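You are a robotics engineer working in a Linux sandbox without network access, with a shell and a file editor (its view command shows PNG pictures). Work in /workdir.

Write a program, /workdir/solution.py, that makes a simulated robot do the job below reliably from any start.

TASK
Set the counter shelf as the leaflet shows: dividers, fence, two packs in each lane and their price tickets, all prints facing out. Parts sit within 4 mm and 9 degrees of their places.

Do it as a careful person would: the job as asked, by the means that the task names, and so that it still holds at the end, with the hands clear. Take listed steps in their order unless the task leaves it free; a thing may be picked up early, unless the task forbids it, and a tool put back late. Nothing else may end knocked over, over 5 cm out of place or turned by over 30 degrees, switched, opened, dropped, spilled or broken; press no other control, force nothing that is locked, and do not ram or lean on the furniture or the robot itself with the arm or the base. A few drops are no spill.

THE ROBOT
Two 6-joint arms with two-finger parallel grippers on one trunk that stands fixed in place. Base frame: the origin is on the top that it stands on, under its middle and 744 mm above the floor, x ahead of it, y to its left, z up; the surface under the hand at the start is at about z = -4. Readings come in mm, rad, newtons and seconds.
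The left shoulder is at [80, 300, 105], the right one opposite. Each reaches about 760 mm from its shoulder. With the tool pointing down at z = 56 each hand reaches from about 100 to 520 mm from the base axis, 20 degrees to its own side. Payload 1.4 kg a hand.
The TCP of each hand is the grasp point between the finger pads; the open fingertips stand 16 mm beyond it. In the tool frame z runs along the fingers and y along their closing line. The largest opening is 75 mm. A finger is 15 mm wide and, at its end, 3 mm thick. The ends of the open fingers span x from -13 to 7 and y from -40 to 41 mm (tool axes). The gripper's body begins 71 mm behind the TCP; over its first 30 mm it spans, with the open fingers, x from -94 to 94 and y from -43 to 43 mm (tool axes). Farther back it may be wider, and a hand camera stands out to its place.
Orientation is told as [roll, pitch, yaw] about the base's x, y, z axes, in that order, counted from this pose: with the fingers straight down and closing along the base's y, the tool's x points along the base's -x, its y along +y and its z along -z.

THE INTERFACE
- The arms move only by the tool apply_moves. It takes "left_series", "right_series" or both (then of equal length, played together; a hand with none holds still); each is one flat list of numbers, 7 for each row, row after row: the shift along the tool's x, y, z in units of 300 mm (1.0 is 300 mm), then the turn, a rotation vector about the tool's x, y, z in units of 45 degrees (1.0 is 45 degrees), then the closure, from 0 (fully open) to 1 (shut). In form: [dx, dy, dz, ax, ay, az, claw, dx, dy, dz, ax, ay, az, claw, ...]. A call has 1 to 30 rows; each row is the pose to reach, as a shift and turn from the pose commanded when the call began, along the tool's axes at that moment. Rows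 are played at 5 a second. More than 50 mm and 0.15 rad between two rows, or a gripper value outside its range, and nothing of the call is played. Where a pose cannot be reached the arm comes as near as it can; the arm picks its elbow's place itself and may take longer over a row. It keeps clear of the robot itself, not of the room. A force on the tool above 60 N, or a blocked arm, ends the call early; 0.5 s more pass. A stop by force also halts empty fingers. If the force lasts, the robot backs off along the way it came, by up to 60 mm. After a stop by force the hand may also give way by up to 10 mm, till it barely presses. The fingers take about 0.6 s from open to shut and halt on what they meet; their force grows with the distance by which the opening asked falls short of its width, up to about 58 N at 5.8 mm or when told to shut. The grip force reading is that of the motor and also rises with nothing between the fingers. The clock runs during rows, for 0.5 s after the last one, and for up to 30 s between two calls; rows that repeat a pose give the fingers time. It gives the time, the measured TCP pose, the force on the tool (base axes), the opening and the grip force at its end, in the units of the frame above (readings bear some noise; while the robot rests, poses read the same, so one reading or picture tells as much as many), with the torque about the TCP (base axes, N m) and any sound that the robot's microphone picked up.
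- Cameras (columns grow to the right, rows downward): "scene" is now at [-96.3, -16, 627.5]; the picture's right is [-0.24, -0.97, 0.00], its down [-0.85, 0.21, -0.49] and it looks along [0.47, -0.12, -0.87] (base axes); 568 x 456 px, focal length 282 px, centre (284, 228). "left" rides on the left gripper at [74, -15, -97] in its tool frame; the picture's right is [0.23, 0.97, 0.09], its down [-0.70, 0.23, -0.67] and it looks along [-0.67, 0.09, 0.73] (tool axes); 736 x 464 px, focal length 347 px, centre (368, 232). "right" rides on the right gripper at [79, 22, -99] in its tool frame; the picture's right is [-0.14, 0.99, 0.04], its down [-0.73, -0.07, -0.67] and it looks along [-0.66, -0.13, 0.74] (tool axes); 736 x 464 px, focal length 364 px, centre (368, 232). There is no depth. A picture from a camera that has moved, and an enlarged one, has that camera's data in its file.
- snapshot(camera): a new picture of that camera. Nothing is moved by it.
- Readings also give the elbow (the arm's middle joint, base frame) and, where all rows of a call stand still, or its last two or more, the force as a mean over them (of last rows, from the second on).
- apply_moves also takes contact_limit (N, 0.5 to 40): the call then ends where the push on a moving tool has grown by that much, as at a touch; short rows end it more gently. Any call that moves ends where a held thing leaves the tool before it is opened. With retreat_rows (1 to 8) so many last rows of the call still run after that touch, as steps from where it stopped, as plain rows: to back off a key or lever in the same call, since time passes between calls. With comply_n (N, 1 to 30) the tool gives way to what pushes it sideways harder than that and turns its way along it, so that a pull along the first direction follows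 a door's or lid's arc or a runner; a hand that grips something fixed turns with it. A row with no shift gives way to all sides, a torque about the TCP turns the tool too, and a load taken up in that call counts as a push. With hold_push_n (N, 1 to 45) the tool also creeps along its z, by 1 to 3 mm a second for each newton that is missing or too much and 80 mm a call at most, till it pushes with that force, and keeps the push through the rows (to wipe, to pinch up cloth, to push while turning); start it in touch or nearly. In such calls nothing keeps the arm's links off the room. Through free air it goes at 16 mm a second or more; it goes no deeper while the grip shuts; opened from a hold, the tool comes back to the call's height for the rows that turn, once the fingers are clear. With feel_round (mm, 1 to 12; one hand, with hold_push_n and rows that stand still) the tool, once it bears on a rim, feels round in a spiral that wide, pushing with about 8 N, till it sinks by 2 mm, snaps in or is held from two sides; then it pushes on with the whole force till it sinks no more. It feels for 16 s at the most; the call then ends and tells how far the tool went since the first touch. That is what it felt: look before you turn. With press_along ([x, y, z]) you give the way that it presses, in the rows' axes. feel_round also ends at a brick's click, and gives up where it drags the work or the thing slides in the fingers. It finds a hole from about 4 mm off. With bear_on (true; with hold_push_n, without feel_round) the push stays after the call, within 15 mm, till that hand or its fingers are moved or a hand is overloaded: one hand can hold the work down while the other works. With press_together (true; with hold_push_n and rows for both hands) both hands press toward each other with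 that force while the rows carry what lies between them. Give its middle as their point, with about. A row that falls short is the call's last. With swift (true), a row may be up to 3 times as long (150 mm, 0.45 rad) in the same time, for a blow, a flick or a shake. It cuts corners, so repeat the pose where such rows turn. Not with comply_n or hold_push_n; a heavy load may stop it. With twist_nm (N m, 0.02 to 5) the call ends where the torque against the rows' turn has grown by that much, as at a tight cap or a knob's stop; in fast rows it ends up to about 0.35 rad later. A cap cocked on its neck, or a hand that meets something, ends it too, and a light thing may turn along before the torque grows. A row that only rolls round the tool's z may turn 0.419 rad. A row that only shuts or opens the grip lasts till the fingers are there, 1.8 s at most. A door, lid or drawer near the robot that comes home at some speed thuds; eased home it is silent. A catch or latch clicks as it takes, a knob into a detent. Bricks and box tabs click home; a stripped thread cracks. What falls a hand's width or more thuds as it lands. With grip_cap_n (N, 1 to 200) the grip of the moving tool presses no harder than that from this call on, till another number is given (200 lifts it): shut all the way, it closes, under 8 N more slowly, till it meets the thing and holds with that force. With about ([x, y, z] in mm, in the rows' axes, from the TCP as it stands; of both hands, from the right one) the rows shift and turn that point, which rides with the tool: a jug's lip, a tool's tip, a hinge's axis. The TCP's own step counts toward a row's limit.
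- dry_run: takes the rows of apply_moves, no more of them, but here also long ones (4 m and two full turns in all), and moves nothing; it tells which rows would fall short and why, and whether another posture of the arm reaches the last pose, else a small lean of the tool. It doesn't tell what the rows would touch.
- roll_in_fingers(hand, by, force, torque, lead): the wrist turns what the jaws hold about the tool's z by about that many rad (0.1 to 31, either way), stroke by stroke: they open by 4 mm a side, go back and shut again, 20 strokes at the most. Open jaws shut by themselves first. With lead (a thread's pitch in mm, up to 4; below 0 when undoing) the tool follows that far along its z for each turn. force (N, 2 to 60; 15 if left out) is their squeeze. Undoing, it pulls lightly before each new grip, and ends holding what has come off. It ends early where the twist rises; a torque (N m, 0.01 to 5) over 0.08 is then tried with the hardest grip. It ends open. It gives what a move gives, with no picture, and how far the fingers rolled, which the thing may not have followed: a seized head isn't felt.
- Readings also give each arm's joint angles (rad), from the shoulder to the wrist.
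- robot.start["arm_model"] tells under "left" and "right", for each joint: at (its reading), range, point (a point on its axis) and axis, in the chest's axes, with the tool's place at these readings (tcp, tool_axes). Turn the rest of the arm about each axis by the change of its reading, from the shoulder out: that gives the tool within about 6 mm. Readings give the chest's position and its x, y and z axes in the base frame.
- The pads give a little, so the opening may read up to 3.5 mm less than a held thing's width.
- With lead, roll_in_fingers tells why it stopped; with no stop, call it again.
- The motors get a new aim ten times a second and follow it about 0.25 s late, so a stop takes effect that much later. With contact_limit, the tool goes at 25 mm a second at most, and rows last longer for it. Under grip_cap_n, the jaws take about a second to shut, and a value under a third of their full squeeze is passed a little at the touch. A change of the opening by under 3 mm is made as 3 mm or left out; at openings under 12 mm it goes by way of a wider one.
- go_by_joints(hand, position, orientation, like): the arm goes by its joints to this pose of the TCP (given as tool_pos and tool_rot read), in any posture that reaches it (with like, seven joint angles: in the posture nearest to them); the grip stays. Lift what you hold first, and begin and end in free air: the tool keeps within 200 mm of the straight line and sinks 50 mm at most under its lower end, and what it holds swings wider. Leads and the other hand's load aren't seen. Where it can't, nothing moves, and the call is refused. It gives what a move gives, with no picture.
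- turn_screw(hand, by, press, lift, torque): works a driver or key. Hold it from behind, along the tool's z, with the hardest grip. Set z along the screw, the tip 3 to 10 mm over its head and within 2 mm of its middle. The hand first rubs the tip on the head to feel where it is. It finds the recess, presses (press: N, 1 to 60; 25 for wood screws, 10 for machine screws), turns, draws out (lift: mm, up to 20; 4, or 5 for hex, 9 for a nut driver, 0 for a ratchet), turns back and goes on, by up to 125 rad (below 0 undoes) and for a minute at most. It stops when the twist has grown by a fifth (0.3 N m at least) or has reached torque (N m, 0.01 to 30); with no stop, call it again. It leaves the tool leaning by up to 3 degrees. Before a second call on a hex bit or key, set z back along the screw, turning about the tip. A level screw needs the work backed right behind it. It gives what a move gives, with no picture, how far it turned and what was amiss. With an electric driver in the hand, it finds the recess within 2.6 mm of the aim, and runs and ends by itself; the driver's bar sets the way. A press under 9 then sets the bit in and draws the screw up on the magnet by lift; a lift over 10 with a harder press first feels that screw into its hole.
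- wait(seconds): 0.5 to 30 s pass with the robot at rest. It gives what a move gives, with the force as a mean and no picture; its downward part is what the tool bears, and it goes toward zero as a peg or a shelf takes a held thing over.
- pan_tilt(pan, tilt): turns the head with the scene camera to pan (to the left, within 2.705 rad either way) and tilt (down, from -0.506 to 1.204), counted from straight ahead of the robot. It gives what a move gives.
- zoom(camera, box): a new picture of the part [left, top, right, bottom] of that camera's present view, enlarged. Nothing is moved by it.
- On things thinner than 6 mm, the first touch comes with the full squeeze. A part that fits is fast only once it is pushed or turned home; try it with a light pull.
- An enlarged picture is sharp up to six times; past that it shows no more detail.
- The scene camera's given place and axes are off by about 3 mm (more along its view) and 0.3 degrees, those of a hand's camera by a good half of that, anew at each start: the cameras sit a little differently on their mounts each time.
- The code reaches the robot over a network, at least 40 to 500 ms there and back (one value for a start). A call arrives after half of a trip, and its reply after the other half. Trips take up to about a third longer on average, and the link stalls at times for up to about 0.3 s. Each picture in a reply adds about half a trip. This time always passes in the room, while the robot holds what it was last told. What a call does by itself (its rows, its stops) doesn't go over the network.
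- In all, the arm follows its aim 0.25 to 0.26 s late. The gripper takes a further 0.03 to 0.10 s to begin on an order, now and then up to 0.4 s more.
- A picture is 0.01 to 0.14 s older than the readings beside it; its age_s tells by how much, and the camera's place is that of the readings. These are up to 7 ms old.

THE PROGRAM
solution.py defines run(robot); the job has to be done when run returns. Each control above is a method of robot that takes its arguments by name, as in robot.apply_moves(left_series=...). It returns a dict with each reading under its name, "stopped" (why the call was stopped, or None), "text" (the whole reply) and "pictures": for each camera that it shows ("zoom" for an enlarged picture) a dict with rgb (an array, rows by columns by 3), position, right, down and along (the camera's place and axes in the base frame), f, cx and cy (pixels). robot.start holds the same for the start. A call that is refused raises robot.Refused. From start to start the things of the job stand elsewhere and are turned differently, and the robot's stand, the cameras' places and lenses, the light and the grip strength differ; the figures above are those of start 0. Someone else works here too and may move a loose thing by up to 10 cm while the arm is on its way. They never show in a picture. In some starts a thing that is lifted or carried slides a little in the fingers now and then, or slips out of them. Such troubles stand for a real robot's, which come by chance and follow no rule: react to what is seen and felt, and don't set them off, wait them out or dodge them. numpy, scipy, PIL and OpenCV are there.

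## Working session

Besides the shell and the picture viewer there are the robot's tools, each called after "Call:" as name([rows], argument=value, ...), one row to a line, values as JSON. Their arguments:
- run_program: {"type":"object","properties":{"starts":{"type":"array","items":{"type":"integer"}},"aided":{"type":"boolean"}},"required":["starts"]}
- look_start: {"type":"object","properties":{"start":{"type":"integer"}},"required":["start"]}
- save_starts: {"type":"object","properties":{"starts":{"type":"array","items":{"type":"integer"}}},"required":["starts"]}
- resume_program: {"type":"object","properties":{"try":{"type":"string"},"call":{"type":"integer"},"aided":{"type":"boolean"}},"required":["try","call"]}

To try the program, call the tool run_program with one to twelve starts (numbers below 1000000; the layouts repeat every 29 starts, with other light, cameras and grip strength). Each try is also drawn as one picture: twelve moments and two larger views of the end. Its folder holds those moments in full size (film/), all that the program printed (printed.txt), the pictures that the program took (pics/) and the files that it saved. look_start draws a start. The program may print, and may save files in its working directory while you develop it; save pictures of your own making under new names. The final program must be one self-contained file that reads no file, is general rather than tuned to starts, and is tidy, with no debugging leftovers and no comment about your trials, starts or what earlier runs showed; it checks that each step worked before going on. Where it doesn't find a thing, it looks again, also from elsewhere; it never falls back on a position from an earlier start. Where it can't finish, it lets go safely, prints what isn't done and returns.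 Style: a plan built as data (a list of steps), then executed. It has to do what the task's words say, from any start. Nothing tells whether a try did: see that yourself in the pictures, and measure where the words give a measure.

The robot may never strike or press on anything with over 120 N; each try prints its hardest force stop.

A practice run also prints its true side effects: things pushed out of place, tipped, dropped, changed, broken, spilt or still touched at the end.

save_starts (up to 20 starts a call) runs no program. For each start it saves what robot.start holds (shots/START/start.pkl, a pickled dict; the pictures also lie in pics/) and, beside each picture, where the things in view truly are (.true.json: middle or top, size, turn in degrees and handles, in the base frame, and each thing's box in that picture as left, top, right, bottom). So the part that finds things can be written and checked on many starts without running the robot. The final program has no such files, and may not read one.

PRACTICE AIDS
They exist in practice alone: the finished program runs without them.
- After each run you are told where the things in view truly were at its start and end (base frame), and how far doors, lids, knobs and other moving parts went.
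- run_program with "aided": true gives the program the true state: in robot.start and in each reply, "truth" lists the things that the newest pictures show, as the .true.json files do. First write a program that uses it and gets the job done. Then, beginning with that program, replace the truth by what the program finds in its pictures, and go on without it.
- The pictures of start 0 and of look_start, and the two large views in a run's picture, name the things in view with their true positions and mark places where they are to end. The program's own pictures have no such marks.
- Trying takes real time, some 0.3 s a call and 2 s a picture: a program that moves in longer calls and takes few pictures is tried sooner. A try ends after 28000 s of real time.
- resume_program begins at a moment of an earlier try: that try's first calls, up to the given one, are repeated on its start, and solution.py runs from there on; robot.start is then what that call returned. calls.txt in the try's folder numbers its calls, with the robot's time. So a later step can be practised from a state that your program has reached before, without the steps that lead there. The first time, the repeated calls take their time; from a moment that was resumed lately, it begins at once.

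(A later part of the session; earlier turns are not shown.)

Call:
run_program(starts=[112,113,114,115,116,117,118,119,120,121,122,123], aided=false)

```text
start 112: the program ran to its end; ended at 1770 s after 1392 calls; force stops 0; side effects: none; picture: runs/057_start112/film.png
truly, at the start (base frame, mm): counter shelf middle [390.0, -92.0, 60.0], turned -68.0 degrees; shelf divider middle [210.0, 177.0, 24.0], turned -76.0 degrees; shelf divider middle [221.0, 137.0, 24.0], turned -76.0 degrees; shelf divider middle [252.0, 92.0, 24.0], turned -71.0 degrees; front fence middle [250.0, -119.0, 18.0], turned -76.0 degrees; tape pack middle [489.0, -265.0, 35.0], turned 121.0 degrees; tape pack middle [256.0, -395.0, 35.0], turned 149.0 degrees; red price ticket middle [341.0, -403.0, 18.0], turned -62.0 degrees; crayon box middle [124.0, -54.0, 43.0], turned 164.0 degrees; crayon box middle [404.0, 197.0, 43.0], turned -17.0 degrees; yellow price ticket middle [358.0, -317.0, 18.0], turned 104.0 degrees; chalk box middle [270.0, 333.0, 39.0], turned 52.0 degrees; chalk box middle [641.0, -405.0, 39.0], turned -42.0 degrees; blue price ticket middle [372.0, -410.0, 18.0], turned -78.0 degrees; glue stick pack middle [67.0, 130.0, 41.0], turned -178.0 degrees; glue stick pack middle [529.0, -491.0, 41.0], turned 144.0 degrees
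truly, at the end (base frame, mm): counter shelf middle [390.0, -92.0, 60.0], turned -68.0 degrees; shelf divider middle [437.0, -149.0, 35.0], turned -68.0 degrees; shelf divider middle [410.0, -83.0, 35.0], turned -68.0 degrees; shelf divider middle [384.0, -18.0, 35.0], turned -68.0 degrees; front fence middle [363.0, -103.0, 28.0], turned -68.0 degrees; tape pack middle [352.0, 7.0, 51.0], turned -68.0 degrees; tape pack middle [392.0, 23.0, 51.0], turned -67.0 degrees; red price ticket middle [294.0, -17.0, 28.0], turned -68.0 degrees; crayon box middle [419.0, -42.0, 59.0], turned -68.0 degrees; crayon box middle [377.0, -58.0, 59.0], turned -68.0 degrees; yellow price ticket middle [320.0, -82.0, 28.0], turned -68.0 degrees; chalk box middle [444.0, -108.0, 55.0], turned -69.0 degrees; chalk box middle [404.0, -124.0, 55.0], turned -68.0 degrees; blue price ticket middle [346.0, -147.0, 28.0], turned -68.0 degrees; glue stick pack middle [470.0, -172.0, 57.0], turned -68.0 degrees; glue stick pack middle [431.0, -190.0, 57.0], turned -67.0 degrees
The shelf is set as the leaflet shows.

start 113: the program ran to its end; ended at 1898 s after 1361 calls; force stops 0; side effects: none; picture: runs/057_start113/film.png
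truly, at the start (base frame, mm): counter shelf middle [363.0, -88.0, 60.0], turned -94.0 degrees; shelf divider middle [249.0, 281.0, 23.0], turned -94.0 degrees; shelf divider middle [259.0, 243.0, 23.0], turned -106.0 degrees; shelf divider middle [253.0, 187.0, 23.0], turned -95.0 degrees; front fence middle [201.0, -22.0, 17.0], turned -95.0 degrees; tape pack middle [300.0, 353.0, 34.0], turned -119.0 degrees; tape pack middle [153.0, 89.0, 34.0], turned 13.0 degrees; red price ticket middle [187.0, -251.0, 17.0], turned 86.0 degrees; crayon box middle [488.0, -324.0, 42.0], turned 176.0 degrees; crayon box middle [412.0, 314.0, 42.0], turned -142.0 degrees; yellow price ticket middle [221.0, -331.0, 17.0], turned 84.0 degrees; chalk box middle [401.0, 165.0, 38.0], turned -94.0 degrees; chalk box middle [312.0, -312.0, 38.0], turned -45.0 degrees; blue price ticket middle [238.0, -244.0, 17.0], turned -95.0 degrees; glue stick pack middle [149.0, -42.0, 40.0], turned -130.0 degrees; glue stick pack middle [431.0, -409.0, 40.0], turned 79.0 degrees
truly, at the end (base frame, mm): counter shelf middle [363.0, -88.0, 60.0], turned -94.0 degrees; shelf divider middle [380.0, -161.0, 34.0], turned 86.0 degrees; shelf divider middle [387.0, -90.0, 34.0], turned 86.0 degrees; shelf divider middle [391.0, -18.0, 34.0], turned -94.0 degrees; front fence middle [333.0, -86.0, 27.0], turned -94.0 degrees; tape pack middle [414.0, 17.0, 51.0], turned -94.0 degrees; tape pack middle [371.0, 19.0, 51.0], turned -93.0 degrees; red price ticket middle [308.0, 24.0, 27.0], turned -94.0 degrees; crayon box middle [365.0, -52.0, 59.0], turned -94.0 degrees; crayon box middle [410.0, -55.0, 59.0], turned -94.0 degrees; yellow price ticket middle [303.0, -48.0, 27.0], turned -94.0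 degrees; chalk box middle [360.0, -123.0, 55.0], turned -95.0 degrees; chalk box middle [407.0, -126.0, 55.0], turned -94.0 degrees; blue price ticket middle [298.0, -119.0, 27.0], turned -94.0 degrees; glue stick pack middle [355.0, -194.0, 57.0], turned -94.0 degrees; glue stick pack middle [400.0, -198.0, 57.0], turned -94.0 degrees
The shelf is set as the leaflet shows.

start 114: the program ran to its end; ended at 1573 s after 1392 calls; force stops 0; side effects: lane tape broken; lane glue broken; picture: runs/057_start114/film.png
truly, at the start (base frame, mm): counter shelf middle [323.0, 97.0, 63.0], turned -100.0 degrees; shelf divider middle [271.0, 396.0, 26.0], turned -96.0 degrees; shelf divider middle [271.0, 374.0, 26.0], turned -94.0 degrees; shelf divider middle [252.0, 348.0, 26.0], turned -89.0 degrees; front fence middle [209.0, 138.0, 20.0], turned -94.0 degrees; tape pack middle [424.0, 487.0, 37.0], turned -142.0 degrees; tape pack middle [114.0, 129.0, 37.0], turned -142.0 degrees; red price ticket middle [260.0, -186.0, 20.0], turned -90.0 degrees; crayon box middle [156.0, -66.0, 45.0], turned 178.0 degrees; crayon box middle [156.0, -150.0, 45.0], turned 0.0 degrees; yellow price ticket middle [222.0, -167.0, 20.0], turned -86.0 degrees; chalk box middle [391.0, 339.0, 41.0], turned 14.0 degrees; chalk box middle [478.0, 292.0, 41.0], turned -163.0 degrees; blue price ticket middle [266.0, -108.0, 20.0], turned -90.0 degrees; glue stick pack middle [398.0, -159.0, 43.0], turned -8.0 degrees; glue stick pack middle [418.0, -230.0, 43.0], turned 31.0 degrees
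truly, at the end (base frame, mm): counter shelf middle [324.0, 97.0, 63.0], turned -100.0 degrees; shelf divider middle [360.0, 163.0, 37.0], turned -100.0 degrees; shelf divider middle [348.0, 92.0, 37.0], turned -100.0 degrees; shelf divider middle [335.0, 22.0, 37.0], turned -100.0 degrees; front fence middle [294.0, 101.0, 31.0], turned -100.0 degrees; tape pack middle [388.0, 194.0, 54.0], turned -101.0 degrees; tape pack middle [345.0, 203.0, 54.0], turned -100.0 degrees; red price ticket middle [283.0, 214.0, 31.0], turned -100.0 degrees; crayon box middle [376.0, 123.0, 62.0], turned -100.0 degrees; crayon box middle [331.0, 131.0, 62.0], turned -100.0 degrees; yellow price ticket middle [270.0, 143.0, 31.0], turned -100.0 degrees; chalk box middle [319.0, 60.0, 58.0], turned -100.0 degrees; chalk box middle [363.0, 53.0, 58.0], turned -101.0 degrees; blue price ticket middle [256.0, 73.0, 31.0], turned -100.0 degrees; glue stick pack middle [351.0, -17.0, 60.0], turned -100.0 degrees; glue stick pack middle [305.0, -10.0, 60.0], turned -100.0 degrees
The shelf is set as the leaflet shows.

start 115: the program ran to its end; ended at 1594 s after 2041 calls; force stops 0; side effects: none; picture: runs/057_start115/film.png
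truly, at the start (base frame, mm): counter shelf middle [396.0, -120.0, 56.0], turned -177.0 degrees; shelf divider middle [241.0, 239.0, 22.0], turned -76.0 degrees; shelf divider middle [227.0, 207.0, 22.0], turned -82.0 degrees; shelf divider middle [214.0, 178.0, 22.0], turned -88.0 degrees; front fence middle [228.0, -51.0, 16.0], turned -82.0 degrees; tape pack middle [387.0, 107.0, 31.0], turned 65.0 degrees; tape pack middle [383.0, 292.0, 31.0], turned 108.0 degrees; red price ticket middle [293.0, -338.0, 16.0], turned 112.0 degrees; crayon box middle [294.0, 16.0, 39.0], turned 65.0 degrees; crayon box middle [617.0, -303.0, 39.0], turned 107.0 degrees; yellow price ticket middle [332.0, -337.0, 16.0], turned -83.0 degrees; chalk box middle [154.0, -70.0, 35.0], turned -26.0 degrees; chalk box middle [362.0, 197.0, 35.0], turned -26.0 degrees; blue price ticket middle [322.0, -267.0, 16.0], turned -82.0 degrees; glue stick pack middle [495.0, -256.0, 37.0], turned 36.0 degrees; glue stick pack middle [167.0, -238.0, 37.0], turned -71.0 degrees
truly, at the end (base frame, mm): counter shelf middle [396.0, -121.0, 56.0], turned -177.0 degrees; shelf divider middle [330.0, -147.0, 31.0], turned -177.0 degrees; shelf divider middle [397.0, -144.0, 31.0], turned -177.0 degrees; shelf divider middle [464.0, -140.0, 31.0], turned -177.0 degrees; front fence middle [393.0, -93.0, 25.0], turned -177.0 degrees; tape pack middle [497.0, -115.0, 47.0], turned -177.0 degrees; tape pack middle [499.0, -158.0, 47.0], turned -177.0 degrees; red price ticket middle [493.0, -57.0, 25.0], turned -177.0 degrees; crayon box middle [432.0, -162.0, 55.0], turned -177.0 degrees; crayon box middle [431.0, -119.0, 55.0], turned -177.0 degrees; yellow price ticket middle [426.0, -61.0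, 25.0], turned -177.0 degrees; chalk box middle [362.0, -124.0, 51.0], turned -177.0 degrees; chalk box middle [365.0, -165.0, 51.0], turned -176.0 degrees; blue price ticket middle [360.0, -65.0, 25.0], turned -177.0 degrees; glue stick pack middle [298.0, -169.0, 53.0], turned -177.0 degrees; glue stick pack middle [296.0, -127.0, 53.0], turned -176.0 degrees
The shelf is set as the leaflet shows.

start 116: the program ran to its end; ended at 2102 s after 2183 calls; force stops 0; side effects: lane glue broken; picture: runs/057_start116/film.png
truly, at the start (base frame, mm): counter shelf middle [297.0, -155.0, 56.0], turned 176.0 degrees; shelf divider middle [192.0, 202.0, 23.0], turned -93.0 degrees; shelf divider middle [203.0, 166.0, 23.0], turned -94.0 degrees; shelf divider middle [196.0, 133.0, 23.0], turned -89.0 degrees; front fence middle [140.0, -96.0, 17.0], turned -94.0 degrees; tape pack middle [251.0, -270.0, 33.0], turned 116.0 degrees; tape pack middle [66.0, 111.0, 33.0], turned 29.0 degrees; crayon box middle [-25.0, -228.0, 40.0], turned 33.0 degrees; crayon box middle [410.0, -415.0, 40.0], turned 101.0 degrees; yellow price ticket middle [147.0, -311.0, 17.0], turned -98.0 degrees; chalk box middle [231.0, 269.0, 36.0], turned -44.0 degrees; chalk box middle [66.0, -142.0, 36.0], turned 41.0 degrees; glue stick pack middle [293.0, 123.0, 38.0], turned 116.0 degrees; glue stick pack middle [198.0, -506.0, 38.0], turned 161.0 degrees; orange price ticket middle [176.0, -322.0, 17.0], turned 86.0 degrees; tester sign middle [433.0, 383.0, 53.0], turned -94.0 degrees
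truly, at the end (base frame, mm): counter shelf middle [297.0, -156.0, 56.0], turned 176.0 degrees; shelf divider middle [359.0, -182.0, 33.0], turned 176.0 degrees; shelf divider middle [232.0, -173.0, 33.0], turned 176.0 degrees; shelf divider middle [296.0, -176.0, 33.0], turned 176.0 degrees; front fence middle [298.0, -129.0, 27.0], turned 176.0 degrees; tape pack middle [389.0, -203.0, 48.0], turned 176.0 degrees; tape pack middle [393.0, -163.0, 48.0], turned 176.0 degrees; red price ticket middle [397.0, -107.0, 27.0], turned 176.0 degrees; crayon box middle [329.0, -159.0, 55.0], turned 176.0 degrees; crayon box middle [325.0, -199.0, 55.0], turned 176.0 degrees; yellow price ticket middle [333.0, -102.0, 27.0], turned 176.0 degrees; chalk box middle [262.0, -195.0, 51.0], turned 176.0 degrees; chalk box middle [265.0, -154.0, 51.0], turned 176.0 degrees; blue price ticket middle [268.0, -98.0, 27.0], turned 176.0 degrees; glue stick pack middle [202.0, -152.0, 53.0], turned 176.0 degrees; glue stick pack middle [198.0, -190.0, 53.0], turned 176.0 degrees
Setback: no way is found to bring the yellow ticket to its place.
Setback: no way is found to bring the yellow ticket to its place.
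Setback: no way is found to bring the yellow ticket to its place.
Setback: no way is found to bring the yellow ticket to its place.
Setback: no way is found to bring the yellow ticket to its place.
Setback: the right arm: it fell short.
Setback: the right arm: it fell short.
The shelf is set as the leaflet shows.

start 117: the program ran to its end; ended at 1622 s after 2208 calls; force stops 0; side effects: none; picture: runs/057_start117/film.png
truly, at the start (base frame, mm): counter shelf middle [345.0, -63.0, 66.0], turned 129.0 degrees; shelf divider middle [191.0, 231.0, 30.0], turned -84.0 degrees; shelf divider middle [205.0, 202.0, 30.0], turned -87.0 degrees; shelf divider middle [202.0, 162.0, 30.0], turned -91.0 degrees; front fence middle [189.0, -67.0, 24.0], turned -84.0 degrees; tape pack middle [243.0, -467.0, 40.0], turned -40.0 degrees; tape pack middle [346.0, -390.0, 40.0], turned 125.0 degrees; red price ticket middle [267.0, -279.0, 24.0], turned 96.0 degrees; crayon box middle [260.0, 356.0, 48.0], turned -76.0 degrees; crayon box middle [393.0, 164.0, 48.0], turned -61.0 degrees; yellow price ticket middle [229.0, -277.0, 24.0], turned -70.0 degrees; chalk box middle [456.0, -416.0, 44.0], turned 70.0 degrees; chalk box middle [295.0, 192.0, 44.0], turned 162.0 degrees; blue price ticket middle [256.0, -372.0, 24.0], turned 98.0 degrees; glue stick pack middle [410.0, 266.0, 46.0], turned 112.0 degrees; glue stick pack middle [484.0, -248.0, 46.0], turned -80.0 degrees
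truly, at the end (base frame, mm): counter shelf middle [345.0, -63.0, 66.0], turned 129.0 degrees; shelf divider middle [285.0, -23.0, 40.0], turned 129.0 degrees; shelf divider middle [329.0, -77.0, 40.0], turned 129.0 degrees; shelf divider middle [372.0, -132.0, 40.0], turned 129.0 degrees; front fence middle [369.0, -46.0, 34.0], turned -51.0 degrees; tape pack middle [411.0, -145.0, 56.0], turned 129.0 degrees; tape pack middle [377.0, -173.0, 56.0], turned 129.0 degrees; red price ticket middle [459.0, -106.0, 34.0], turned 129.0 degrees; crayon box middle [369.0, -91.0, 65.0], turned 129.0 degrees; crayon box middle [333.0, -118.0, 65.0], turned 129.0 degrees; yellow price ticket middle [414.0, -52.0, 34.0], turned 129.0 degrees; chalk box middle [323.0, -37.0, 61.0], turned 129.0 degrees; chalk box middle [289.0, -64.0, 61.0], turned 128.0 degrees; blue price ticket middle [371.0, 2.0, 34.0], turned 129.0 degrees; glue stick pack middle [244.0, -10.0, 63.0], turned 129.0 degrees; glue stick pack middle [279.0, 19.0, 63.0], turned 129.0 degrees
The shelf is set as the leaflet shows.

start 118: the program ran to its end; ended at 2573 s after 1841 calls; force stops 0; side effects: lane tape broken; lane glue broken; lane glue broken; picture: runs/057_start118/film.png
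truly, at the start (base frame, mm): counter shelf middle [367.0, -149.0, 52.0], turned 103.0 degrees; shelf divider middle [238.0, 159.0, 19.0], turned -79.0 degrees; shelf divider middle [229.0, 131.0, 19.0], turned -72.0 degrees; shelf divider middle [239.0, 82.0, 19.0], turned -79.0 degrees; front fence middle [246.0, -138.0, 14.0], turned -79.0 degrees; tape pack middle [405.0, -384.0, 29.0], turned -163.0 degrees; tape pack middle [293.0, 209.0, 29.0], turned -30.0 degrees; red price ticket middle [296.0, -363.0, 14.0], turned -79.0 degrees; crayon box middle [488.0, -96.0, 36.0], turned -179.0 degrees; crayon box middle [332.0, 301.0, 36.0], turned -20.0 degrees; yellow price ticket middle [339.0, -347.0, 14.0], turned 101.0 degrees; chalk box middle [218.0, -375.0, 32.0], turned 5.0 degrees; chalk box middle [231.0, 280.0, 32.0], turned 151.0 degrees; blue price ticket middle [355.0, -425.0, 14.0], turned 101.0 degrees; glue stick pack middle [492.0, -179.0, 34.0], turned -136.0 degrees; glue stick pack middle [225.0, -500.0, 34.0], turned -133.0 degrees
truly, at the end (base frame, mm): counter shelf middle [364.0, -150.0, 52.0], turned 103.0 degrees; shelf divider middle [345.0, -154.0, 29.0], turned 103.0 degrees; shelf divider middle [329.0, -92.0, 29.0], turned -77.0 degrees; shelf divider middle [358.0, -216.0, 29.0], turned -77.0 degrees; front fence middle [390.0, -144.0, 23.0], turned 103.0 degrees; tape pack middle [345.0, -252.0, 44.0], turned 103.0 degrees; tape pack middle [383.0, -243.0, 44.0], turned 103.0 degrees; red price ticket middle [439.0, -231.0, 23.0], turned 103.0 degrees; crayon box middle [331.0, -191.0, 51.0], turned 101.0 degrees; crayon box middle [370.0, -180.0, 51.0], turned 103.0 degrees; yellow price ticket middle [425.0, -168.0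, 23.0], turned 103.0 degrees; chalk box middle [317.0, -128.0, 47.0], turned 103.0 degrees; chalk box middle [357.0, -118.0, 47.0], turned 104.0 degrees; blue price ticket middle [411.0, -106.0, 23.0], turned 103.0 degrees; glue stick pack middle [302.0, -65.0, 49.0], turned 103.0 degrees; glue stick pack middle [343.0, -54.0, 49.0], turned 103.0 degrees
Setback: something holds the right arm back.
Setback: the right arm can't reach.
Setback: no way is found to set the orange pack down.
Setback: the orange pack is not seen in the fingers.
Setback: the orange pack is not seen in the fingers.
Setback: no spot is found for the orange pack.
Setback: no spot is found for the orange pack.
Setback: no spot is found for the orange pack.
Setback: no spot is found for the orange pack.
Setback: no spot is found for the orange pack.
Setback: the fingers don't get round the yellow pack.
Setback: the yellow pack doesn't go into its place.
Setback: the orange pack didn't stay where it was put.
Setback: the orange pack is not where it was.
Setback: the orange pack faces the other way.
Setback: the orange pack is not where it was.
Setback: the orange pack is not where it was.
The shelf is set as the leaflet shows.

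start 119: the program ran to its end; ended at 2059 s after 1837 calls; force stops 0; side effects: none; picture: runs/057_start119/film.png
truly, at the start (base frame, mm): counter shelf middle [290.0, -272.0, 58.0], turned -99.0 degrees; shelf divider middle [223.0, -5.0, 22.0], turned -93.0 degrees; shelf divider middle [221.0, -46.0, 22.0], turned -93.0 degrees; shelf divider middle [216.0, -76.0, 22.0], turned -96.0 degrees; front fence middle [174.0, -299.0, 15.0], turned -93.0 degrees; tape pack middle [439.0, -139.0, 32.0], turned 68.0 degrees; tape pack middle [203.0, 47.0, 32.0], turned -157.0 degrees; red price ticket middle [175.0, -609.0, 15.0], turned -101.0 degrees; crayon box middle [412.0, -364.0, 40.0], turned -149.0 degrees; crayon box middle [85.0, -577.0, 40.0], turned 87.0 degrees; yellow price ticket middle [196.0, -608.0, 15.0], turned -103.0 degrees; chalk box middle [355.0, -541.0, 36.0], turned -159.0 degrees; chalk box middle [368.0, -46.0, 36.0], turned 149.0 degrees; blue price ticket middle [218.0, -520.0, 15.0], turned -93.0 degrees; glue stick pack middle [245.0, -676.0, 38.0], turned 44.0 degrees; glue stick pack middle [35.0, -489.0, 38.0], turned 102.0 degrees
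truly, at the end (base frame, mm): counter shelf middle [290.0, -272.0, 58.0], turned -99.0 degrees; shelf divider middle [301.0, -346.0, 32.0], turned -99.0 degrees; shelf divider middle [324.0, -206.0, 32.0], turned -99.0 degrees; shelf divider middle [312.0, -276.0, 32.0], turned -99.0 degrees; front fence middle [260.0, -267.0, 26.0], turned 81.0 degrees; tape pack middle [307.0, -167.0, 49.0], turned -99.0 degrees; tape pack middle [350.0, -174.0, 49.0], turned -99.0 degrees; red price ticket middle [246.0, -158.0, 26.0], turned -99.0 degrees; crayon box middle [340.0, -244.0, 57.0], turned -100.0 degrees; crayon box middle [295.0, -237.0, 57.0], turned -99.0 degrees; yellow price ticket middle [235.0, -227.0, 26.0], turned -99.0 degrees; chalk box middle [329.0, -314.0, 53.0], turned -99.0 degrees; chalk box middle [285.0, -308.0, 53.0], turned -99.0 degrees; blue price ticket middle [223.0, -298.0, 26.0], turned -99.0 degrees; glue stick pack middle [273.0, -376.0, 55.0], turned -99.0 degrees; glue stick pack middle [317.0, -383.0, 55.0], turned -99.0 degrees
The shelf is set as the leaflet shows.

start 120: the program ran to its end; ended at 1754 s after 1541 calls; force stops 0; side effects: none; picture: runs/057_start120/film.png
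truly, at the start (base frame, mm): counter shelf middle [329.0, 58.0, 68.0], turned 88.0 degrees; shelf divider middle [244.0, 391.0, 30.0], turned -87.0 degrees; shelf divider middle [243.0, 346.0, 30.0], turned -93.0 degrees; shelf divider middle [233.0, 309.0, 30.0], turned -85.0 degrees; front fence middle [196.0, 83.0, 24.0], turned -93.0 degrees; tape pack middle [420.0, 305.0, 41.0], turned 124.0 degrees; tape pack middle [155.0, 464.0, 41.0], turned 147.0 degrees; red price ticket middle [248.0, -215.0, 24.0], turned -90.0 degrees; crayon box middle [433.0, -117.0, 50.0], turned 124.0 degrees; crayon box middle [348.0, -212.0, 50.0], turned -14.0 degrees; yellow price ticket middle [242.0, -137.0, 24.0], turned -93.0 degrees; chalk box middle [337.0, 316.0, 45.0], turned -97.0 degrees; chalk box middle [459.0, 168.0, 45.0], turned 29.0 degrees; blue price ticket middle [186.0, -220.0, 24.0], turned 87.0 degrees; glue stick pack middle [136.0, -59.0, 48.0], turned 86.0 degrees; glue stick pack middle [219.0, -66.0, 48.0], turned -8.0 degrees
truly, at the end (base frame, mm): counter shelf middle [329.0, 58.0, 68.0], turned 88.0 degrees; shelf divider middle [302.0, -14.0, 41.0], turned -93.0 degrees; shelf divider middle [308.0, 132.0, 41.0], turned -93.0 degrees; shelf divider middle [305.0, 59.0, 41.0], turned -92.0 degrees; front fence middle [360.0, 57.0, 35.0], turned -92.0 degrees; tape pack middle [278.0, -50.0, 58.0], turned 90.0 degrees; tape pack middle [324.0, -52.0, 58.0], turned 88.0 degrees; red price ticket middle [388.0, -54.0, 35.0], turned 88.0 degrees; crayon box middle [280.0, 25.0, 67.0], turned 87.0 degrees; crayon box middle [327.0, 21.0, 67.0], turned 87.0 degrees; chalk box middle [329.0, 96.0, 63.0], turned 88.0 degrees; chalk box middle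 [282.0, 97.0, 63.0], turned 87.0 degrees; blue price ticket middle [394.0, 92.0, 35.0], turned 88.0 degrees; glue stick pack middle [287.0, 170.0, 65.0], turned 88.0 degrees; glue stick pack middle [332.0, 167.0, 65.0], turned 88.0 degrees; orange price ticket middle [397.0, 166.0, 35.0], turned 87.0 degrees
The shelf is set as the leaflet shows.

start 121: the program ran to its end; ended at 2011 s after 2147 calls; force stops 0; side effects: none; picture: runs/057_start121/film.png
truly, at the start (base frame, mm): counter shelf middle [372.0, 165.0, 58.0], turned -89.0 degrees; shelf divider middle [286.0, 426.0, 23.0], turned -95.0 degrees; shelf divider middle [252.0, 388.0, 23.0], turned -89.0 degrees; shelf divider middle [257.0, 352.0, 23.0], turned -82.0 degrees; front fence middle [225.0, 125.0, 17.0], turned -93.0 degrees; tape pack middle [329.0, -282.0, 33.0], turned 137.0 degrees; tape pack middle [107.0, -5.0, 33.0], turned -57.0 degrees; red price ticket middle [268.0, -98.0, 17.0], turned -93.0 degrees; crayon box middle [169.0, 406.0, 41.0], turned 61.0 degrees; crayon box middle [515.0, -240.0, 41.0], turned -140.0 degrees; yellow price ticket middle [254.0, -186.0, 17.0], turned -87.0 degrees; chalk box middle [173.0, 229.0, 37.0], turned -3.0 degrees; chalk box middle [491.0, 68.0, 37.0], turned -170.0 degrees; blue price ticket middle [232.0, -93.0, 17.0], turned -100.0 degrees; glue stick pack middle [403.0, 512.0, 39.0], turned -1.0 degrees; glue stick pack middle [482.0, -161.0, 39.0], turned 156.0 degrees
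truly, at the end (base frame, mm): counter shelf middle [372.0, 165.0, 58.0], turned -89.0 degrees; shelf divider middle [393.0, 165.0, 33.0], turned -89.0 degrees; shelf divider middle [393.0, 232.0, 33.0], turned -89.0 degrees; shelf divider middle [395.0, 98.0, 33.0], turned -89.0 degrees; front fence middle [344.0, 164.0, 27.0], turned -89.0 degrees; tape pack middle [412.0, 265.0, 49.0], turned -89.0 degrees; tape pack middle [371.0, 266.0, 49.0], turned -89.0 degrees; red price ticket middle [312.0, 264.0, 27.0], turned -89.0 degrees; crayon box middle [414.0, 199.0, 57.0], turned -89.0 degrees; crayon box middle [373.0, 199.0, 57.0], turned -89.0 degrees; yellow price ticket middle [313.0, 197.0, 27.0], turned -89.0 degrees; chalk box middle [414.0, 131.0, 53.0], turned -89.0 degrees; chalk box middle [374.0, 132.0, 53.0], turned -89.0 degrees; blue price ticket middle [315.0, 131.0, 27.0], turned -89.0 degrees; glue stick pack middle [417.0, 66.0, 55.0], turned -89.0 degrees; glue stick pack middle [374.0, 64.0, 55.0], turned -88.0 degrees
Setback: the left arm: it fell short.
Setback: the left arm: it fell short.
Setback: the blue pack is not where it was.
Setback: the left arm: stopped in row 6 (left hand): the held thing left the tool; the commanded pose is now the measured one.
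The yellow pack has slipped out of the fingers.
The shelf is set as the leaflet shows.

start 122: the program ran to its end; ended at 1750 s after 1640 calls; force stops 0; side effects: none; picture: runs/057_start122/film.png
truly, at the start (base frame, mm): counter shelf middle [301.0, -35.0, 63.0], turned -97.0 degrees; shelf divider middle [250.0, 266.0, 28.0], turned -97.0 degrees; shelf divider middle [232.0, 240.0, 28.0], turned -86.0 degrees; shelf divider middle [249.0, 184.0, 28.0], turned -97.0 degrees; front fence middle [181.0, -24.0, 22.0], turned -97.0 degrees; tape pack middle [3.0, -126.0, 38.0], turned -103.0 degrees; tape pack middle [332.0, -415.0, 38.0], turned 94.0 degrees; red price ticket middle [174.0, -324.0, 22.0], turned 77.0 degrees; crayon box middle [502.0, 265.0, 46.0], turned 57.0 degrees; crayon box middle [417.0, -41.0, 46.0], turned 92.0 degrees; yellow price ticket middle [175.0, -237.0, 22.0], turned -103.0 degrees; chalk box middle [380.0, 265.0, 42.0], turned -121.0 degrees; chalk box middle [355.0, 152.0, 42.0], turned 150.0 degrees; blue price ticket middle [201.0, -328.0, 22.0], turned 83.0 degrees; glue stick pack middle [412.0, -162.0, 44.0], turned -140.0 degrees; glue stick pack middle [313.0, -256.0, 44.0], turned -128.0 degrees
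truly, at the end (base frame, mm): counter shelf middle [301.0, -35.0, 63.0], turned -97.0 degrees; shelf divider middle [314.0, -105.0, 38.0], turned 83.0 degrees; shelf divider middle [324.0, -37.0, 38.0], turned -97.0 degrees; shelf divider middle [331.0, 31.0, 38.0], turned -97.0 degrees; front fence middle [273.0, -30.0, 32.0], turned -97.0 degrees; tape pack middle [313.0, 67.0, 54.0], turned -98.0 degrees; tape pack middle [358.0, 62.0, 54.0], turned -97.0 degrees; red price ticket middle [255.0, 75.0, 32.0], turned -97.0 degrees; crayon box middle [349.0, -7.0, 62.0], turned -97.0 degrees; crayon box middle [307.0, -1.0, 62.0], turned -97.0 degrees; yellow price ticket middle [246.0, 7.0, 32.0], turned -98.0 degrees; chalk box middle [341.0, -74.0, 58.0], turned -97.0 degrees; chalk box middle [297.0, -69.0, 58.0], turned -97.0 degrees; blue price ticket middle [238.0, -62.0, 32.0], turned -97.0 degrees; glue stick pack middle [289.0, -138.0, 60.0], turned -97.0 degrees; glue stick pack middle [331.0, -143.0, 60.0], turned -97.0 degrees
The shelf is set as the leaflet shows.

start 123: the program ran to its end; ended at 1862 s after 1061 calls; force stops 0; side effects: none; picture: runs/057_start123/film.png
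truly, at the start (base frame, mm): counter shelf middle [325.0, -63.0, 63.0], turned -79.0 degrees; shelf divider middle [171.0, 179.0, 26.0], turned -79.0 degrees; shelf divider middle [206.0, 141.0, 26.0], turned -76.0 degrees; shelf divider middle [199.0, 115.0, 26.0], turned -80.0 degrees; front fence middle [217.0, -115.0, 19.0], turned -82.0 degrees; tape pack middle [429.0, 35.0, 36.0], turned 113.0 degrees; tape pack middle [623.0, -364.0, 36.0], turned 11.0 degrees; red price ticket middle [295.0, -305.0, 19.0], turned -80.0 degrees; crayon box middle [408.0, 153.0, 45.0], turned -106.0 degrees; yellow price ticket middle [309.0, -389.0, 19.0], turned 100.0 degrees; chalk box middle [86.0, 158.0, 41.0], turned 94.0 degrees; chalk box middle [296.0, 135.0, 41.0], turned 23.0 degrees; blue price ticket middle [279.0, -400.0, 19.0], turned 82.0 degrees; glue stick pack middle [315.0, 328.0, 43.0], turned 71.0 degrees; glue stick pack middle [439.0, -458.0, 43.0], turned -67.0 degrees; orange price ticket middle [262.0, -304.0, 19.0], turned -75.0 degrees
truly, at the end (base frame, mm): counter shelf middle [325.0, -63.0, 63.0], turned -79.0 degrees; shelf divider middle [362.0, -129.0, 36.0], turned -79.0 degrees; shelf divider middle [347.0, -58.0, 36.0], turned -79.0 degrees; shelf divider middle [333.0, 12.0, 36.0], turned -79.0 degrees; front fence middle [296.0, -69.0, 30.0], turned -79.0 degrees; tape pack middle [305.0, 43.0, 53.0], turned -79.0 degrees; tape pack middle [349.0, 52.0, 53.0], turned -79.0 degrees; red price ticket middle [243.0, 32.0, 30.0], turned -79.0 degrees; crayon box middle [319.0, -27.0, 62.0], turned -78.0 degrees; crayon box middle [364.0, -18.0, 62.0], turned -79.0 degrees; yellow price ticket middle [257.0, -39.0, 30.0], turned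 -79.0 degrees; chalk box middle [333.0, -97.0, 58.0], turned -79.0 degrees; chalk box middle [380.0, -87.0, 58.0], turned -79.0 degrees; blue price ticket middle [270.0, -110.0, 30.0], turned -79.0 degrees; glue stick pack middle [346.0, -168.0, 60.0], turned -79.0 degrees; glue stick pack middle [391.0, -160.0, 60.0], turned -79.0 degrees
The shelf is set as the leaflet shows.
```

```bash
cd /workdir && head -c 1500 runs/057_start114/calls.txt; echo; grep -n -i -E "crack|heard" runs/057_start11[468]/calls.txt | head; cat dev/grips2.py
```

```text
1 0.9 s go_by_joints
2 5.6 s apply_moves
3 6.5 s go_by_joints
4 11.2 s apply_moves
5 12.3 s apply_moves
6 13.4 s apply_moves
7 14.2 s apply_moves
8 15.1 s apply_moves
9 15.2 s zoom
10 15.5 s zoom
11 15.7 s zoom
12 16.0 s zoom
13 16.2 s zoom
14 16.4 s zoom
15 16.7 s zoom
16 16.9 s zoom
17 17.1 s zoom
18 17.4 s zoom
19 17.6 s zoom
20 17.9 s zoom
21 18.1 s zoom
22 18.3 s zoom
23 18.6 s zoom
24 18.8 s zoom
25 19.1 s snapshot
26 31.3 s apply_moves
27 32.1 s apply_moves
28 32.3 s zoom
29 32.6 s snapshot
30 33.0 s dry_run
31 33.1 s dry_run
32 33.3 s dry_run
33 33.5 s dry_run
34 33.6 s dry_run
35 33.8 s dry_run
36 33.9 s dry_run
37 34.1 s dry_run
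38 34.2 s dry_run
39 34.4 s dry_run
40 34.6 s dry_run
41 34.8 s dry_run
42 34.9 s dry_run
43 35.1 s dry_run
44 35.2 s dry_run
45 35.4 s dry_run
46 35.5 s dry_run
47 35.7 s dry_run
48 35.9 s dry_run
49 36.1 s dry_run
50 36.2 s dry_run
51 36.4 s dry_run
52 36.6 s dry_run
53 36.7 s dry_run
54 36.9 s dry_run
55 37.1 s dry_run
56 37.2 s dry_run
57 37.4 s dry_run
58 37.5 s dry_run
59 37.7 s dry_run
60 37.9 s dry_run
61 38.0 s dry_run
62 38.2 s dry_run
63 38.3 s dry_run
64 38.5 s dry_run
65 38.6 s dry_run
66 38.8 s dry_run
67 39.0 s dry_run
68 39.1 s dry_run
69 39.3 s dry_run
70 39.5 s dry_run
71 39.6 s dry_run
72 39.8 s dry_run
73 39.9 s dry_run
74 40.5 s dry_run
75 40.6 s dry_run
76 40.8 s dry_run
77 41.0 s dry_run
78 41.1 s dry_run
79 41.3 s dry_run
80 41.5 s dry_run
81 41.6 s dry_run
82 41.8 s dry_run
83 41.9 s dry_run
84 42.1 s dry_run
85 42.2
import glob,re,sys,json,pickle
import numpy as np
for run in sorted(sum((glob.glob('/workdir/runs/'+a) for a in sys.argv[1:]),[])):
    try: t=json.loads(open(run+'/truth.txt').readline().split(' ',1)[1]); f=open(run+'/replies.pkl','rb')
    except Exception: continue
    t=t['things'] if isinstance(t,dict) else t
    size=[x['size'] for x in t if x['name'] in('tape pack','crayon box','chalk box','glue stick pack')][0]
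    R={}
    while True:
        try: c,n,k,r,p=pickle.load(f)
        except EOFError: break
        if n=='apply_moves':
            h='left' if 'left_series' in k else 'right'; R[c]=(r[h+'_gripper_width'],r[h+'_grasp_force'],'crack' in r['text'].split('heard')[-1] and 'heard' in r['text'],k[h+'_series'][-1],h[0])
    out=[]; col='?'
    for l in open(run+'/log.txt'):
        w=l.split()
        if len(w)>3 and w[2]=='MOVE': col=w[3][0] if w[4]=='pack' else None; 
        if '  open 0 ' in l and col in('r','o') and float(w[4])>20:
            c=int(w[1][1:]); o=float(w[4]); W=size[0] if o>size[1]+2 else size[1]
            held=[]
            for k in sorted(R):
                if k>=c:
                    if R[k][3]<1 or R[k][0]<20: break
                    held.append(R[k])
            out.append(f"{col}{'W' if W==size[0] else 'n'} {W-o:.1f}>{W-min(x[0] for x in held):.1f}"+'!'*any(x[2] for x in held))
    print(run[14:].replace('_start',' '),' '.join(out))
```

```bash
cd /workdir && cat exp/e36.py; cat exp/dbg.py | head -120; python3 dev/grips2.py '056_*'
```

```text
def _act(w,arm,openings,cap):
    rows=[x for o in openings for x in (0,0,0,0,0,0,float(1-min(max(o,0),75)/75))]
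    r=w.rig.read(w.rig.robot.apply_moves(**{arm.hand+'_series':rows},grip_cap_n=cap)); w.rig.closure[arm]=rows[-1]
    if r['stopped']: w.rig.aim[arm]=arm.q; w.rig.adrift.add(arm)
    return 'heard: crack' in r['text']
def close_on_part(w):
    arm,W=w.move.arm,w.move.grip.width; ways=D.sets[D.k%len(D.sets)]; D.k+=1; out=[]; rng=np.random.default_rng()
    for name in [n for k in range(D.reps) for n in rng.permutation(ways)]:
        crack=False
        for o,cap in WAYS[name](W): o0=arm.opening; t=D.t; crack|=_act(w,arm,o,cap)
        out.append((str(name),round(o0-W,1),arm.opening,arm.grip_force,round(D.t-t,1),crack))
        if crack: break
        W=.6*W+.4*(arm.opening+arm.grip_force/5); _act(w,arm,[W+14],200)
    with open('grips.txt','a') as f: _print(__import__('json').dumps([str(w.move.part),round(w.move.grip.width,1),out]),file=f)
    _act(w,arm,[W+14],200)
    raise Setback('test')
Worker.close_on_part=close_on_part
def _run(robot):
    w=Worker(robot); world=w.world; D.k=int(w.rig.pictures['scene']['rgb'].sum())%4
    for arm in w.rig.arms: w.rig.wake(arm)
    persist(w,lambda:world.lanes,Worker.survey)
    for arm in w.rig.arms: persist(w,lambda:arm.sightings>=5,Worker.calibrate,arm)
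    for arm in w.rig.arms: arm.is_allowed=lambda *a:False
    for part in [p for p in world.loose if p.kind=='pack' and p.colour in ('red','orange')]:
        try:
            takes=ways_to_take(world,w.rig.arms,part)
            move=best_move(world,[Move(room.arm,part,grip,site,site,cost+grip.cost+(grip.width<43)) for cost,room,grip,site in takes])
            if move: w.take(move)
        except Setback as s: _say('PRINT',s); w.back_off()
    D.truth=[]; robot.pan_tilt(pan=2.6,tilt=-.5)
def _way(g,cap,pre=200): return lambda W:[([W+g],pre),([0],cap)]


# ---- debug layer (not in the final file)
import pickle, traceback, time
np.set_printoptions(precision=1, suppress=True, linewidth=220)
class D: w=None; t=0; n=0; truth=[]; fit=None; calls=0; last=None; limit=99; real=0; most=2200; steps=0
def _wrap(cls,name,after):
    f=getattr(cls,name)
    def g(self,*a,**k):
        try: r=f(self,*a,**k)
        except Setback: after(self,'FAIL',*a,**k); raise
        after(self,r,*a,**k); return r
    setattr(cls,name,g)
def _p6(T): return np.r_[T[:3,3],np.degrees(vector_of(T[:3,:3]))]
def _say(*a):
    with open('log.txt','a') as f: _print(f'{D.t:6.0f} c{D.calls}',*a,file=f)
_print=print
def print(*a,**k): _say('PRINT',*a)
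_KIND={'shelf divider':'divider','front fence':'fence','tape pack':'red pack','crayon box':'yellow pack','chalk box':'blue pack','glue stick pack':'orange pack'}
class _Spy:
    def __init__(s,r): s._r=r; s.start=r.start; s.Refused=r.Refused
    def __getattr__(s,n):
        f=getattr(s._r,n)
        def g(*a,**k):
            D.calls+=1; D.real+=n!='dry_run'
            if D.real==D.most: raise _Stop
            r=f(*a,**k)
            with open('replies.pkl','ab') as o: pickle.dump((D.calls,n,k,{a:b for a,b in r.items() if a not in('pictures','truth')},{c:{a:b for a,b in p.items() if a!='rgb'} for c,p in r.get('pictures',{}).items()}),o)
            if r.get('truth'):
                D.truth=r['truth']
                with open('truth.txt','a') as o: _print(D.calls,__import__('json').dumps(r['truth']),file=o)
            if r.get('stopped'): _say('STOPPED',r['stopped'])
            for line in r.get('text','').splitlines():
                if any(w in line.lower() for w in ('sound','thud','click','heard')): _say('SOUND',line[:200])
            return r
        return g
def _judge(robot):
    seen=[]
    w=D.w.world; rig=D.w.rig
    if not w.lanes: return
    for part in ([(85,120),(-70,-55),(20,50)],[(85,120),(-190,-60),(20,50)],[(-160,160),(-80,80),(0,130)]):
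        rig.close_view(boxes(part).placed(w.shelf.at,w.shelf.scale)); t=D.truth
        for x in (t['things'] if isinstance(t,dict) else t):
            if not any(x['name']==y['name'] and np.allclose(x.get('centre',0),y.get('centre',0),atol=2) for y in seen): seen.append(x)
    sh=[x for x in seen if x['name']=='counter shelf']
    if not sh: return
    sh=sh[0]; k=sh['size'][0]/285.6; S=pose((*sh['centre'][:2],sh['foot_top_z'][0]),rot_z(math.radians(sh['yaw']))); out=[]; good=0
    for st in build_plan(w.lanes):
        name=(st.colour+' ' if st.colour else '')+st.kind; best=None
        for x in seen:
            if _KIND.get(x['name'],x['name'].replace(' price',''))==name:
                d=apply(inverse(S),x['centre'])-np.array([st.x*k,st.y*k,15*k+x['size'][2]/2]); a=(x['yaw']-sh['yaw']+180)%360-180
                if st.kind in('divider','fence'): a=(a+90)%180-90
                if best is None or np.linalg.norm(d)<np.linalg.norm(best[0]): best=(d,a,x['tilt'])
        ok=best is not None and np.linalg.norm(best[0])<3.6 and abs(best[1])<8 and best[2]<8; good+=ok
        _say('JUDGE',name,best,ok)
        if not ok and len(out)<2: out.append(f'{name} {best and (best[0].round(1).tolist(),*best[1:])}')
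    _print('judge',good,out[:5])
def _shot(fit,tag):
    D.n+=1
    for k,v in enumerate(fit.views):
        im=v.rgb.copy(); P,W,B,_=fit.edges(v)
        if len(P):
            _,o,c=v.edge_offsets(P,W,B,2); g=c*np.exp(-(o/1.2)**2)>.4
            for u,ok in zip(v.pixels(P),g): cv2.circle(im,tuple(map(int,u*16)),12,(0,255,0) if ok else (255,0,255),-1,cv2.LINE_AA,4)
        cv2.imwrite(f'f{D.n:03d}{tag}{k}.jpg',im[:,:,::-1],[1,80])
    return f'#{D.n} s{fit.support:.2f}/{fit.seen}'
def _set(s,r,*a,**k): D.fit=s
_wrap(Fit,'refine',_set); _wrap(Fit,'search',_set)
def _read(s,r,*a): D.t=r['time']; D.last=r
_wrap(Rig,'read',_read)
def _init(s,r,*a): D.w=s
_wrap(Worker,'__init__',_init)
def _err(part,at):
    """estimate minus truth, in the shelf's axes"""
    t=D.truth; t=t['things'] if isinstance(t,dict) else t; w=D.w.world
    for x in t:
        if x['name']=='counter shelf' and 'centre' in x: D.sh=x
    c=[x for x in t if 'centre' in x and _KIND.get(x['name'],x['name'].replace(' price',''))==str(part)]
    if not c or at is None or not hasattr(D,'sh'): return ''
    k=D.sh['size'][0]/285.6; S=pose((*D.sh['centre'][:2],D.sh['centre'][2]-64*k),rot_z(math.radians(D.sh['yaw'])))
    mine=(inverse(w.shelf.at)@at)[:3,3]*k/w.shelf.scale
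    d,x=min(((mine-apply(inverse(S),x['centre']),x) for x in c),key=lambda e:np.linalg.norm(e[0]))
    return f"ERR {d} t{x['tilt']}"
_ch=lambda:D.fit.change[:6]*[1,1,1,57,57,57]
_wrap(Arm,'locate',lambda s,r,v,sc,noise:_say('  locate' if noise>1 else '  shelf',s.hand[0],r,_shot(D.fit,'loc') if not r or s.sightings<6 or noise<1 else f's{D.fit.support:.2f}/{D.fit.seen}',_ch()))
_wrap(Arm,'watch_part',lambda s,r,*a:_say('  part',r,s.errors[SLIDE]*[1,1,1,57,57,57]))
_wrap(Scout,'watch_shelf',lambda s,r,*a:(r=='FAIL' or D.fit.support<.65 or np.abs(D.fit.change[:2]).max()>.6) and _say('  watch',_shot(D.fit,'w'),D.fit.change[[0,1,5]]*[1,1,57]))
_wrap(Scout,'refit',lambda s,r,p,*a,**k:_say('  refit',p,r,_shot(D.fit,'re'),_ch(),f'front {p.front:.1f}'+f' top {p.top:.1f}'*int(p.top<99),p.seat is not None and _p6(p.seat),_err(p,p.at)))
def _hold(s,r,*a,**k):
    m=s.move; T=m.arm.tool()@m.arm.held()
    _say('  hold',m.part.kind,_p6(m.arm.held()@m.grip.tool),'foot',_p6(inverse(m.target.at@pose(-UP*m.part.half[2]))@T@pose(-UP*m.part.half[2])),_err(m.part,T),'F',D.last[m.arm.hand+'_force'])
_wrap(Worker,'check_hold',_hold)
_wrap(Rig,'glide',lambda s,r,arm,P:_say('  glide',len(P),'off',(arm.tool(arm.q)-arm.tool(P[-1]))[:3,3],'trim',s.trim[arm]))
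_wrap(Rig,'open_to',lambda s,r,arm,o,*a:_say('  open',round(o,1),arm.opening,D.last[arm.hand+'_grasp_force']))
_wrap(Scout,'survey',lambda s,r,*a:_say('survey missing',[str(p) for p in s.world.missing]))
_wrap(Scout,'search',lambda s,r,*a:_say('search missing',[str(p) for p in s.world.missing]))
_wrap(Scout,'hunt',lambda s,r,p:_say('HUNT',p,p.at is not None and (p.at[:3,3].round(),p.at[2,:3].round(2).tolist()),f'top {p.top:.1f} front {p.front:.1f}',_err(p,p.at)))
_any=find_anyhow
def find_anyhow(views,p,*a):
    m,at=_any(views,p,*a); _say('  anyhow',p,len(views),round(m,2),at is not None and at[:3,3].round(),_err(p,at)); return m,at
_choose=choose_next_move
def choose_next_move(world,arms,parts,*a,**k):
    m=_choose(world,arms,parts,*a,**k); D.n+=1
    pickle.dump(_plain((world,arms,parts,a)),open(f'state{D.n:03d}.pkl','wb')) if m is None else 0
    _say('MOVE',parts[0],m and (m.arm.hand,'shelf' if m.target.seat is not None else 'relay' if m.target.at[2,2]>.9 else 'roll',round(float(m.cost),1),m.source and m.source.at[:2,3].round().tolist(),m.target.at[:2,3].round().tolist(),'z',m.grip.tool[:3,2].round(2).tolist(),'y',m.grip.tool[:3,1].round().tolist()))
    return m
def _plain(o):
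    if isinstance(o,(World,Arm,Thing,Boxes,Shape,Grip,Move,Site)): return {'__c':type(o).__name__,'__id':id(o),**{k:_plain(v) for k,v in vars(o).items() if k!='is_allowed'}}
    if isinstance(o,(list,tuple)): return [_plain(v) for v in o]
    return o
_carry=work_at
class _Stop(BaseException): pass
def work_at(worker,step,*a):
    if step.is_done(worker.world): return True
    if D.steps>=D.limit: raise _Stop
    D.steps+=1; r=_carry(worker,step,*a); _say('STEP',step.kind,step.colour,step.is_done(worker.world)); return r
_run=run
def run(robot):
    spy=_Spy(robot); pickle.dump(robot.start,open('start.pkl','wb'))
056 100 oW 0.5>0.5 oW 0.5>0.5
056 104 rn 0.9>0.9 rW 0.5>0.5 oW 0.7>0.7 rn 0.9>0.9 rW 0.7>0.7 oW 0.5>0.5
056 109 rn 1.9>1.9 rW 2.5>2.5 on 1.9>1.9 oW 3.0>3.0 rW 3.2>3.2 rW 3.7>3.7 oW 2.5>2.5 oW 3.0>3.0
056 110 rW 1.8>1.8 oW 1.8>1.8 rW 1.8>2.2 oW 0.8>0.8 oW 0.8>0.8
056 58 rn 1.4>1.4 rW 1.6>1.6 oW 1.6>1.6 rW 1.6>1.6 rW 1.3>1.3 oW 1.6>1.6
056 66 rW 3.0>3.0 rW 3.8>3.8 oW 1.4>1.4 rn 2.9>2.9 rW 1.4>1.4 oW 2.4>2.4
056 80 rn 1.7>1.7 rW 2.9>2.9 on 0.6>0.6 oW 2.7>2.7 rn 1.7>1.7 rW 2.2>2.2 on 1.8>1.8 oW 2.4>2.4
056 83 rW 0.8>0.8 on 0.1>0.1 oW 0.8>0.8 rn 0.4>0.4 rW 1.3>1.3 on 0.1>0.1 oW 0.8>0.8
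056 84 rW 0.8>0.8 on 0.4>16.6 oW 0.7>0.7 oW 0.7>0.7 rW 0.8>0.8 oW 0.7>0.7
056 85 rW 1.2>1.2 oW 1.4>1.4 rW 1.4>1.4 oW 1.4>1.4
056 88 rW 1.2>1.2 oW 1.2>1.2 rW 1.2>1.2 on 0.5>0.5 oW 1.2>1.2
056 89 rW 0.5>0.5 oW 0.5>0.5 rW 0.5>0.5 rW 0.5>0.5 on 0.5>0.5 oW 0.5>0.5
```

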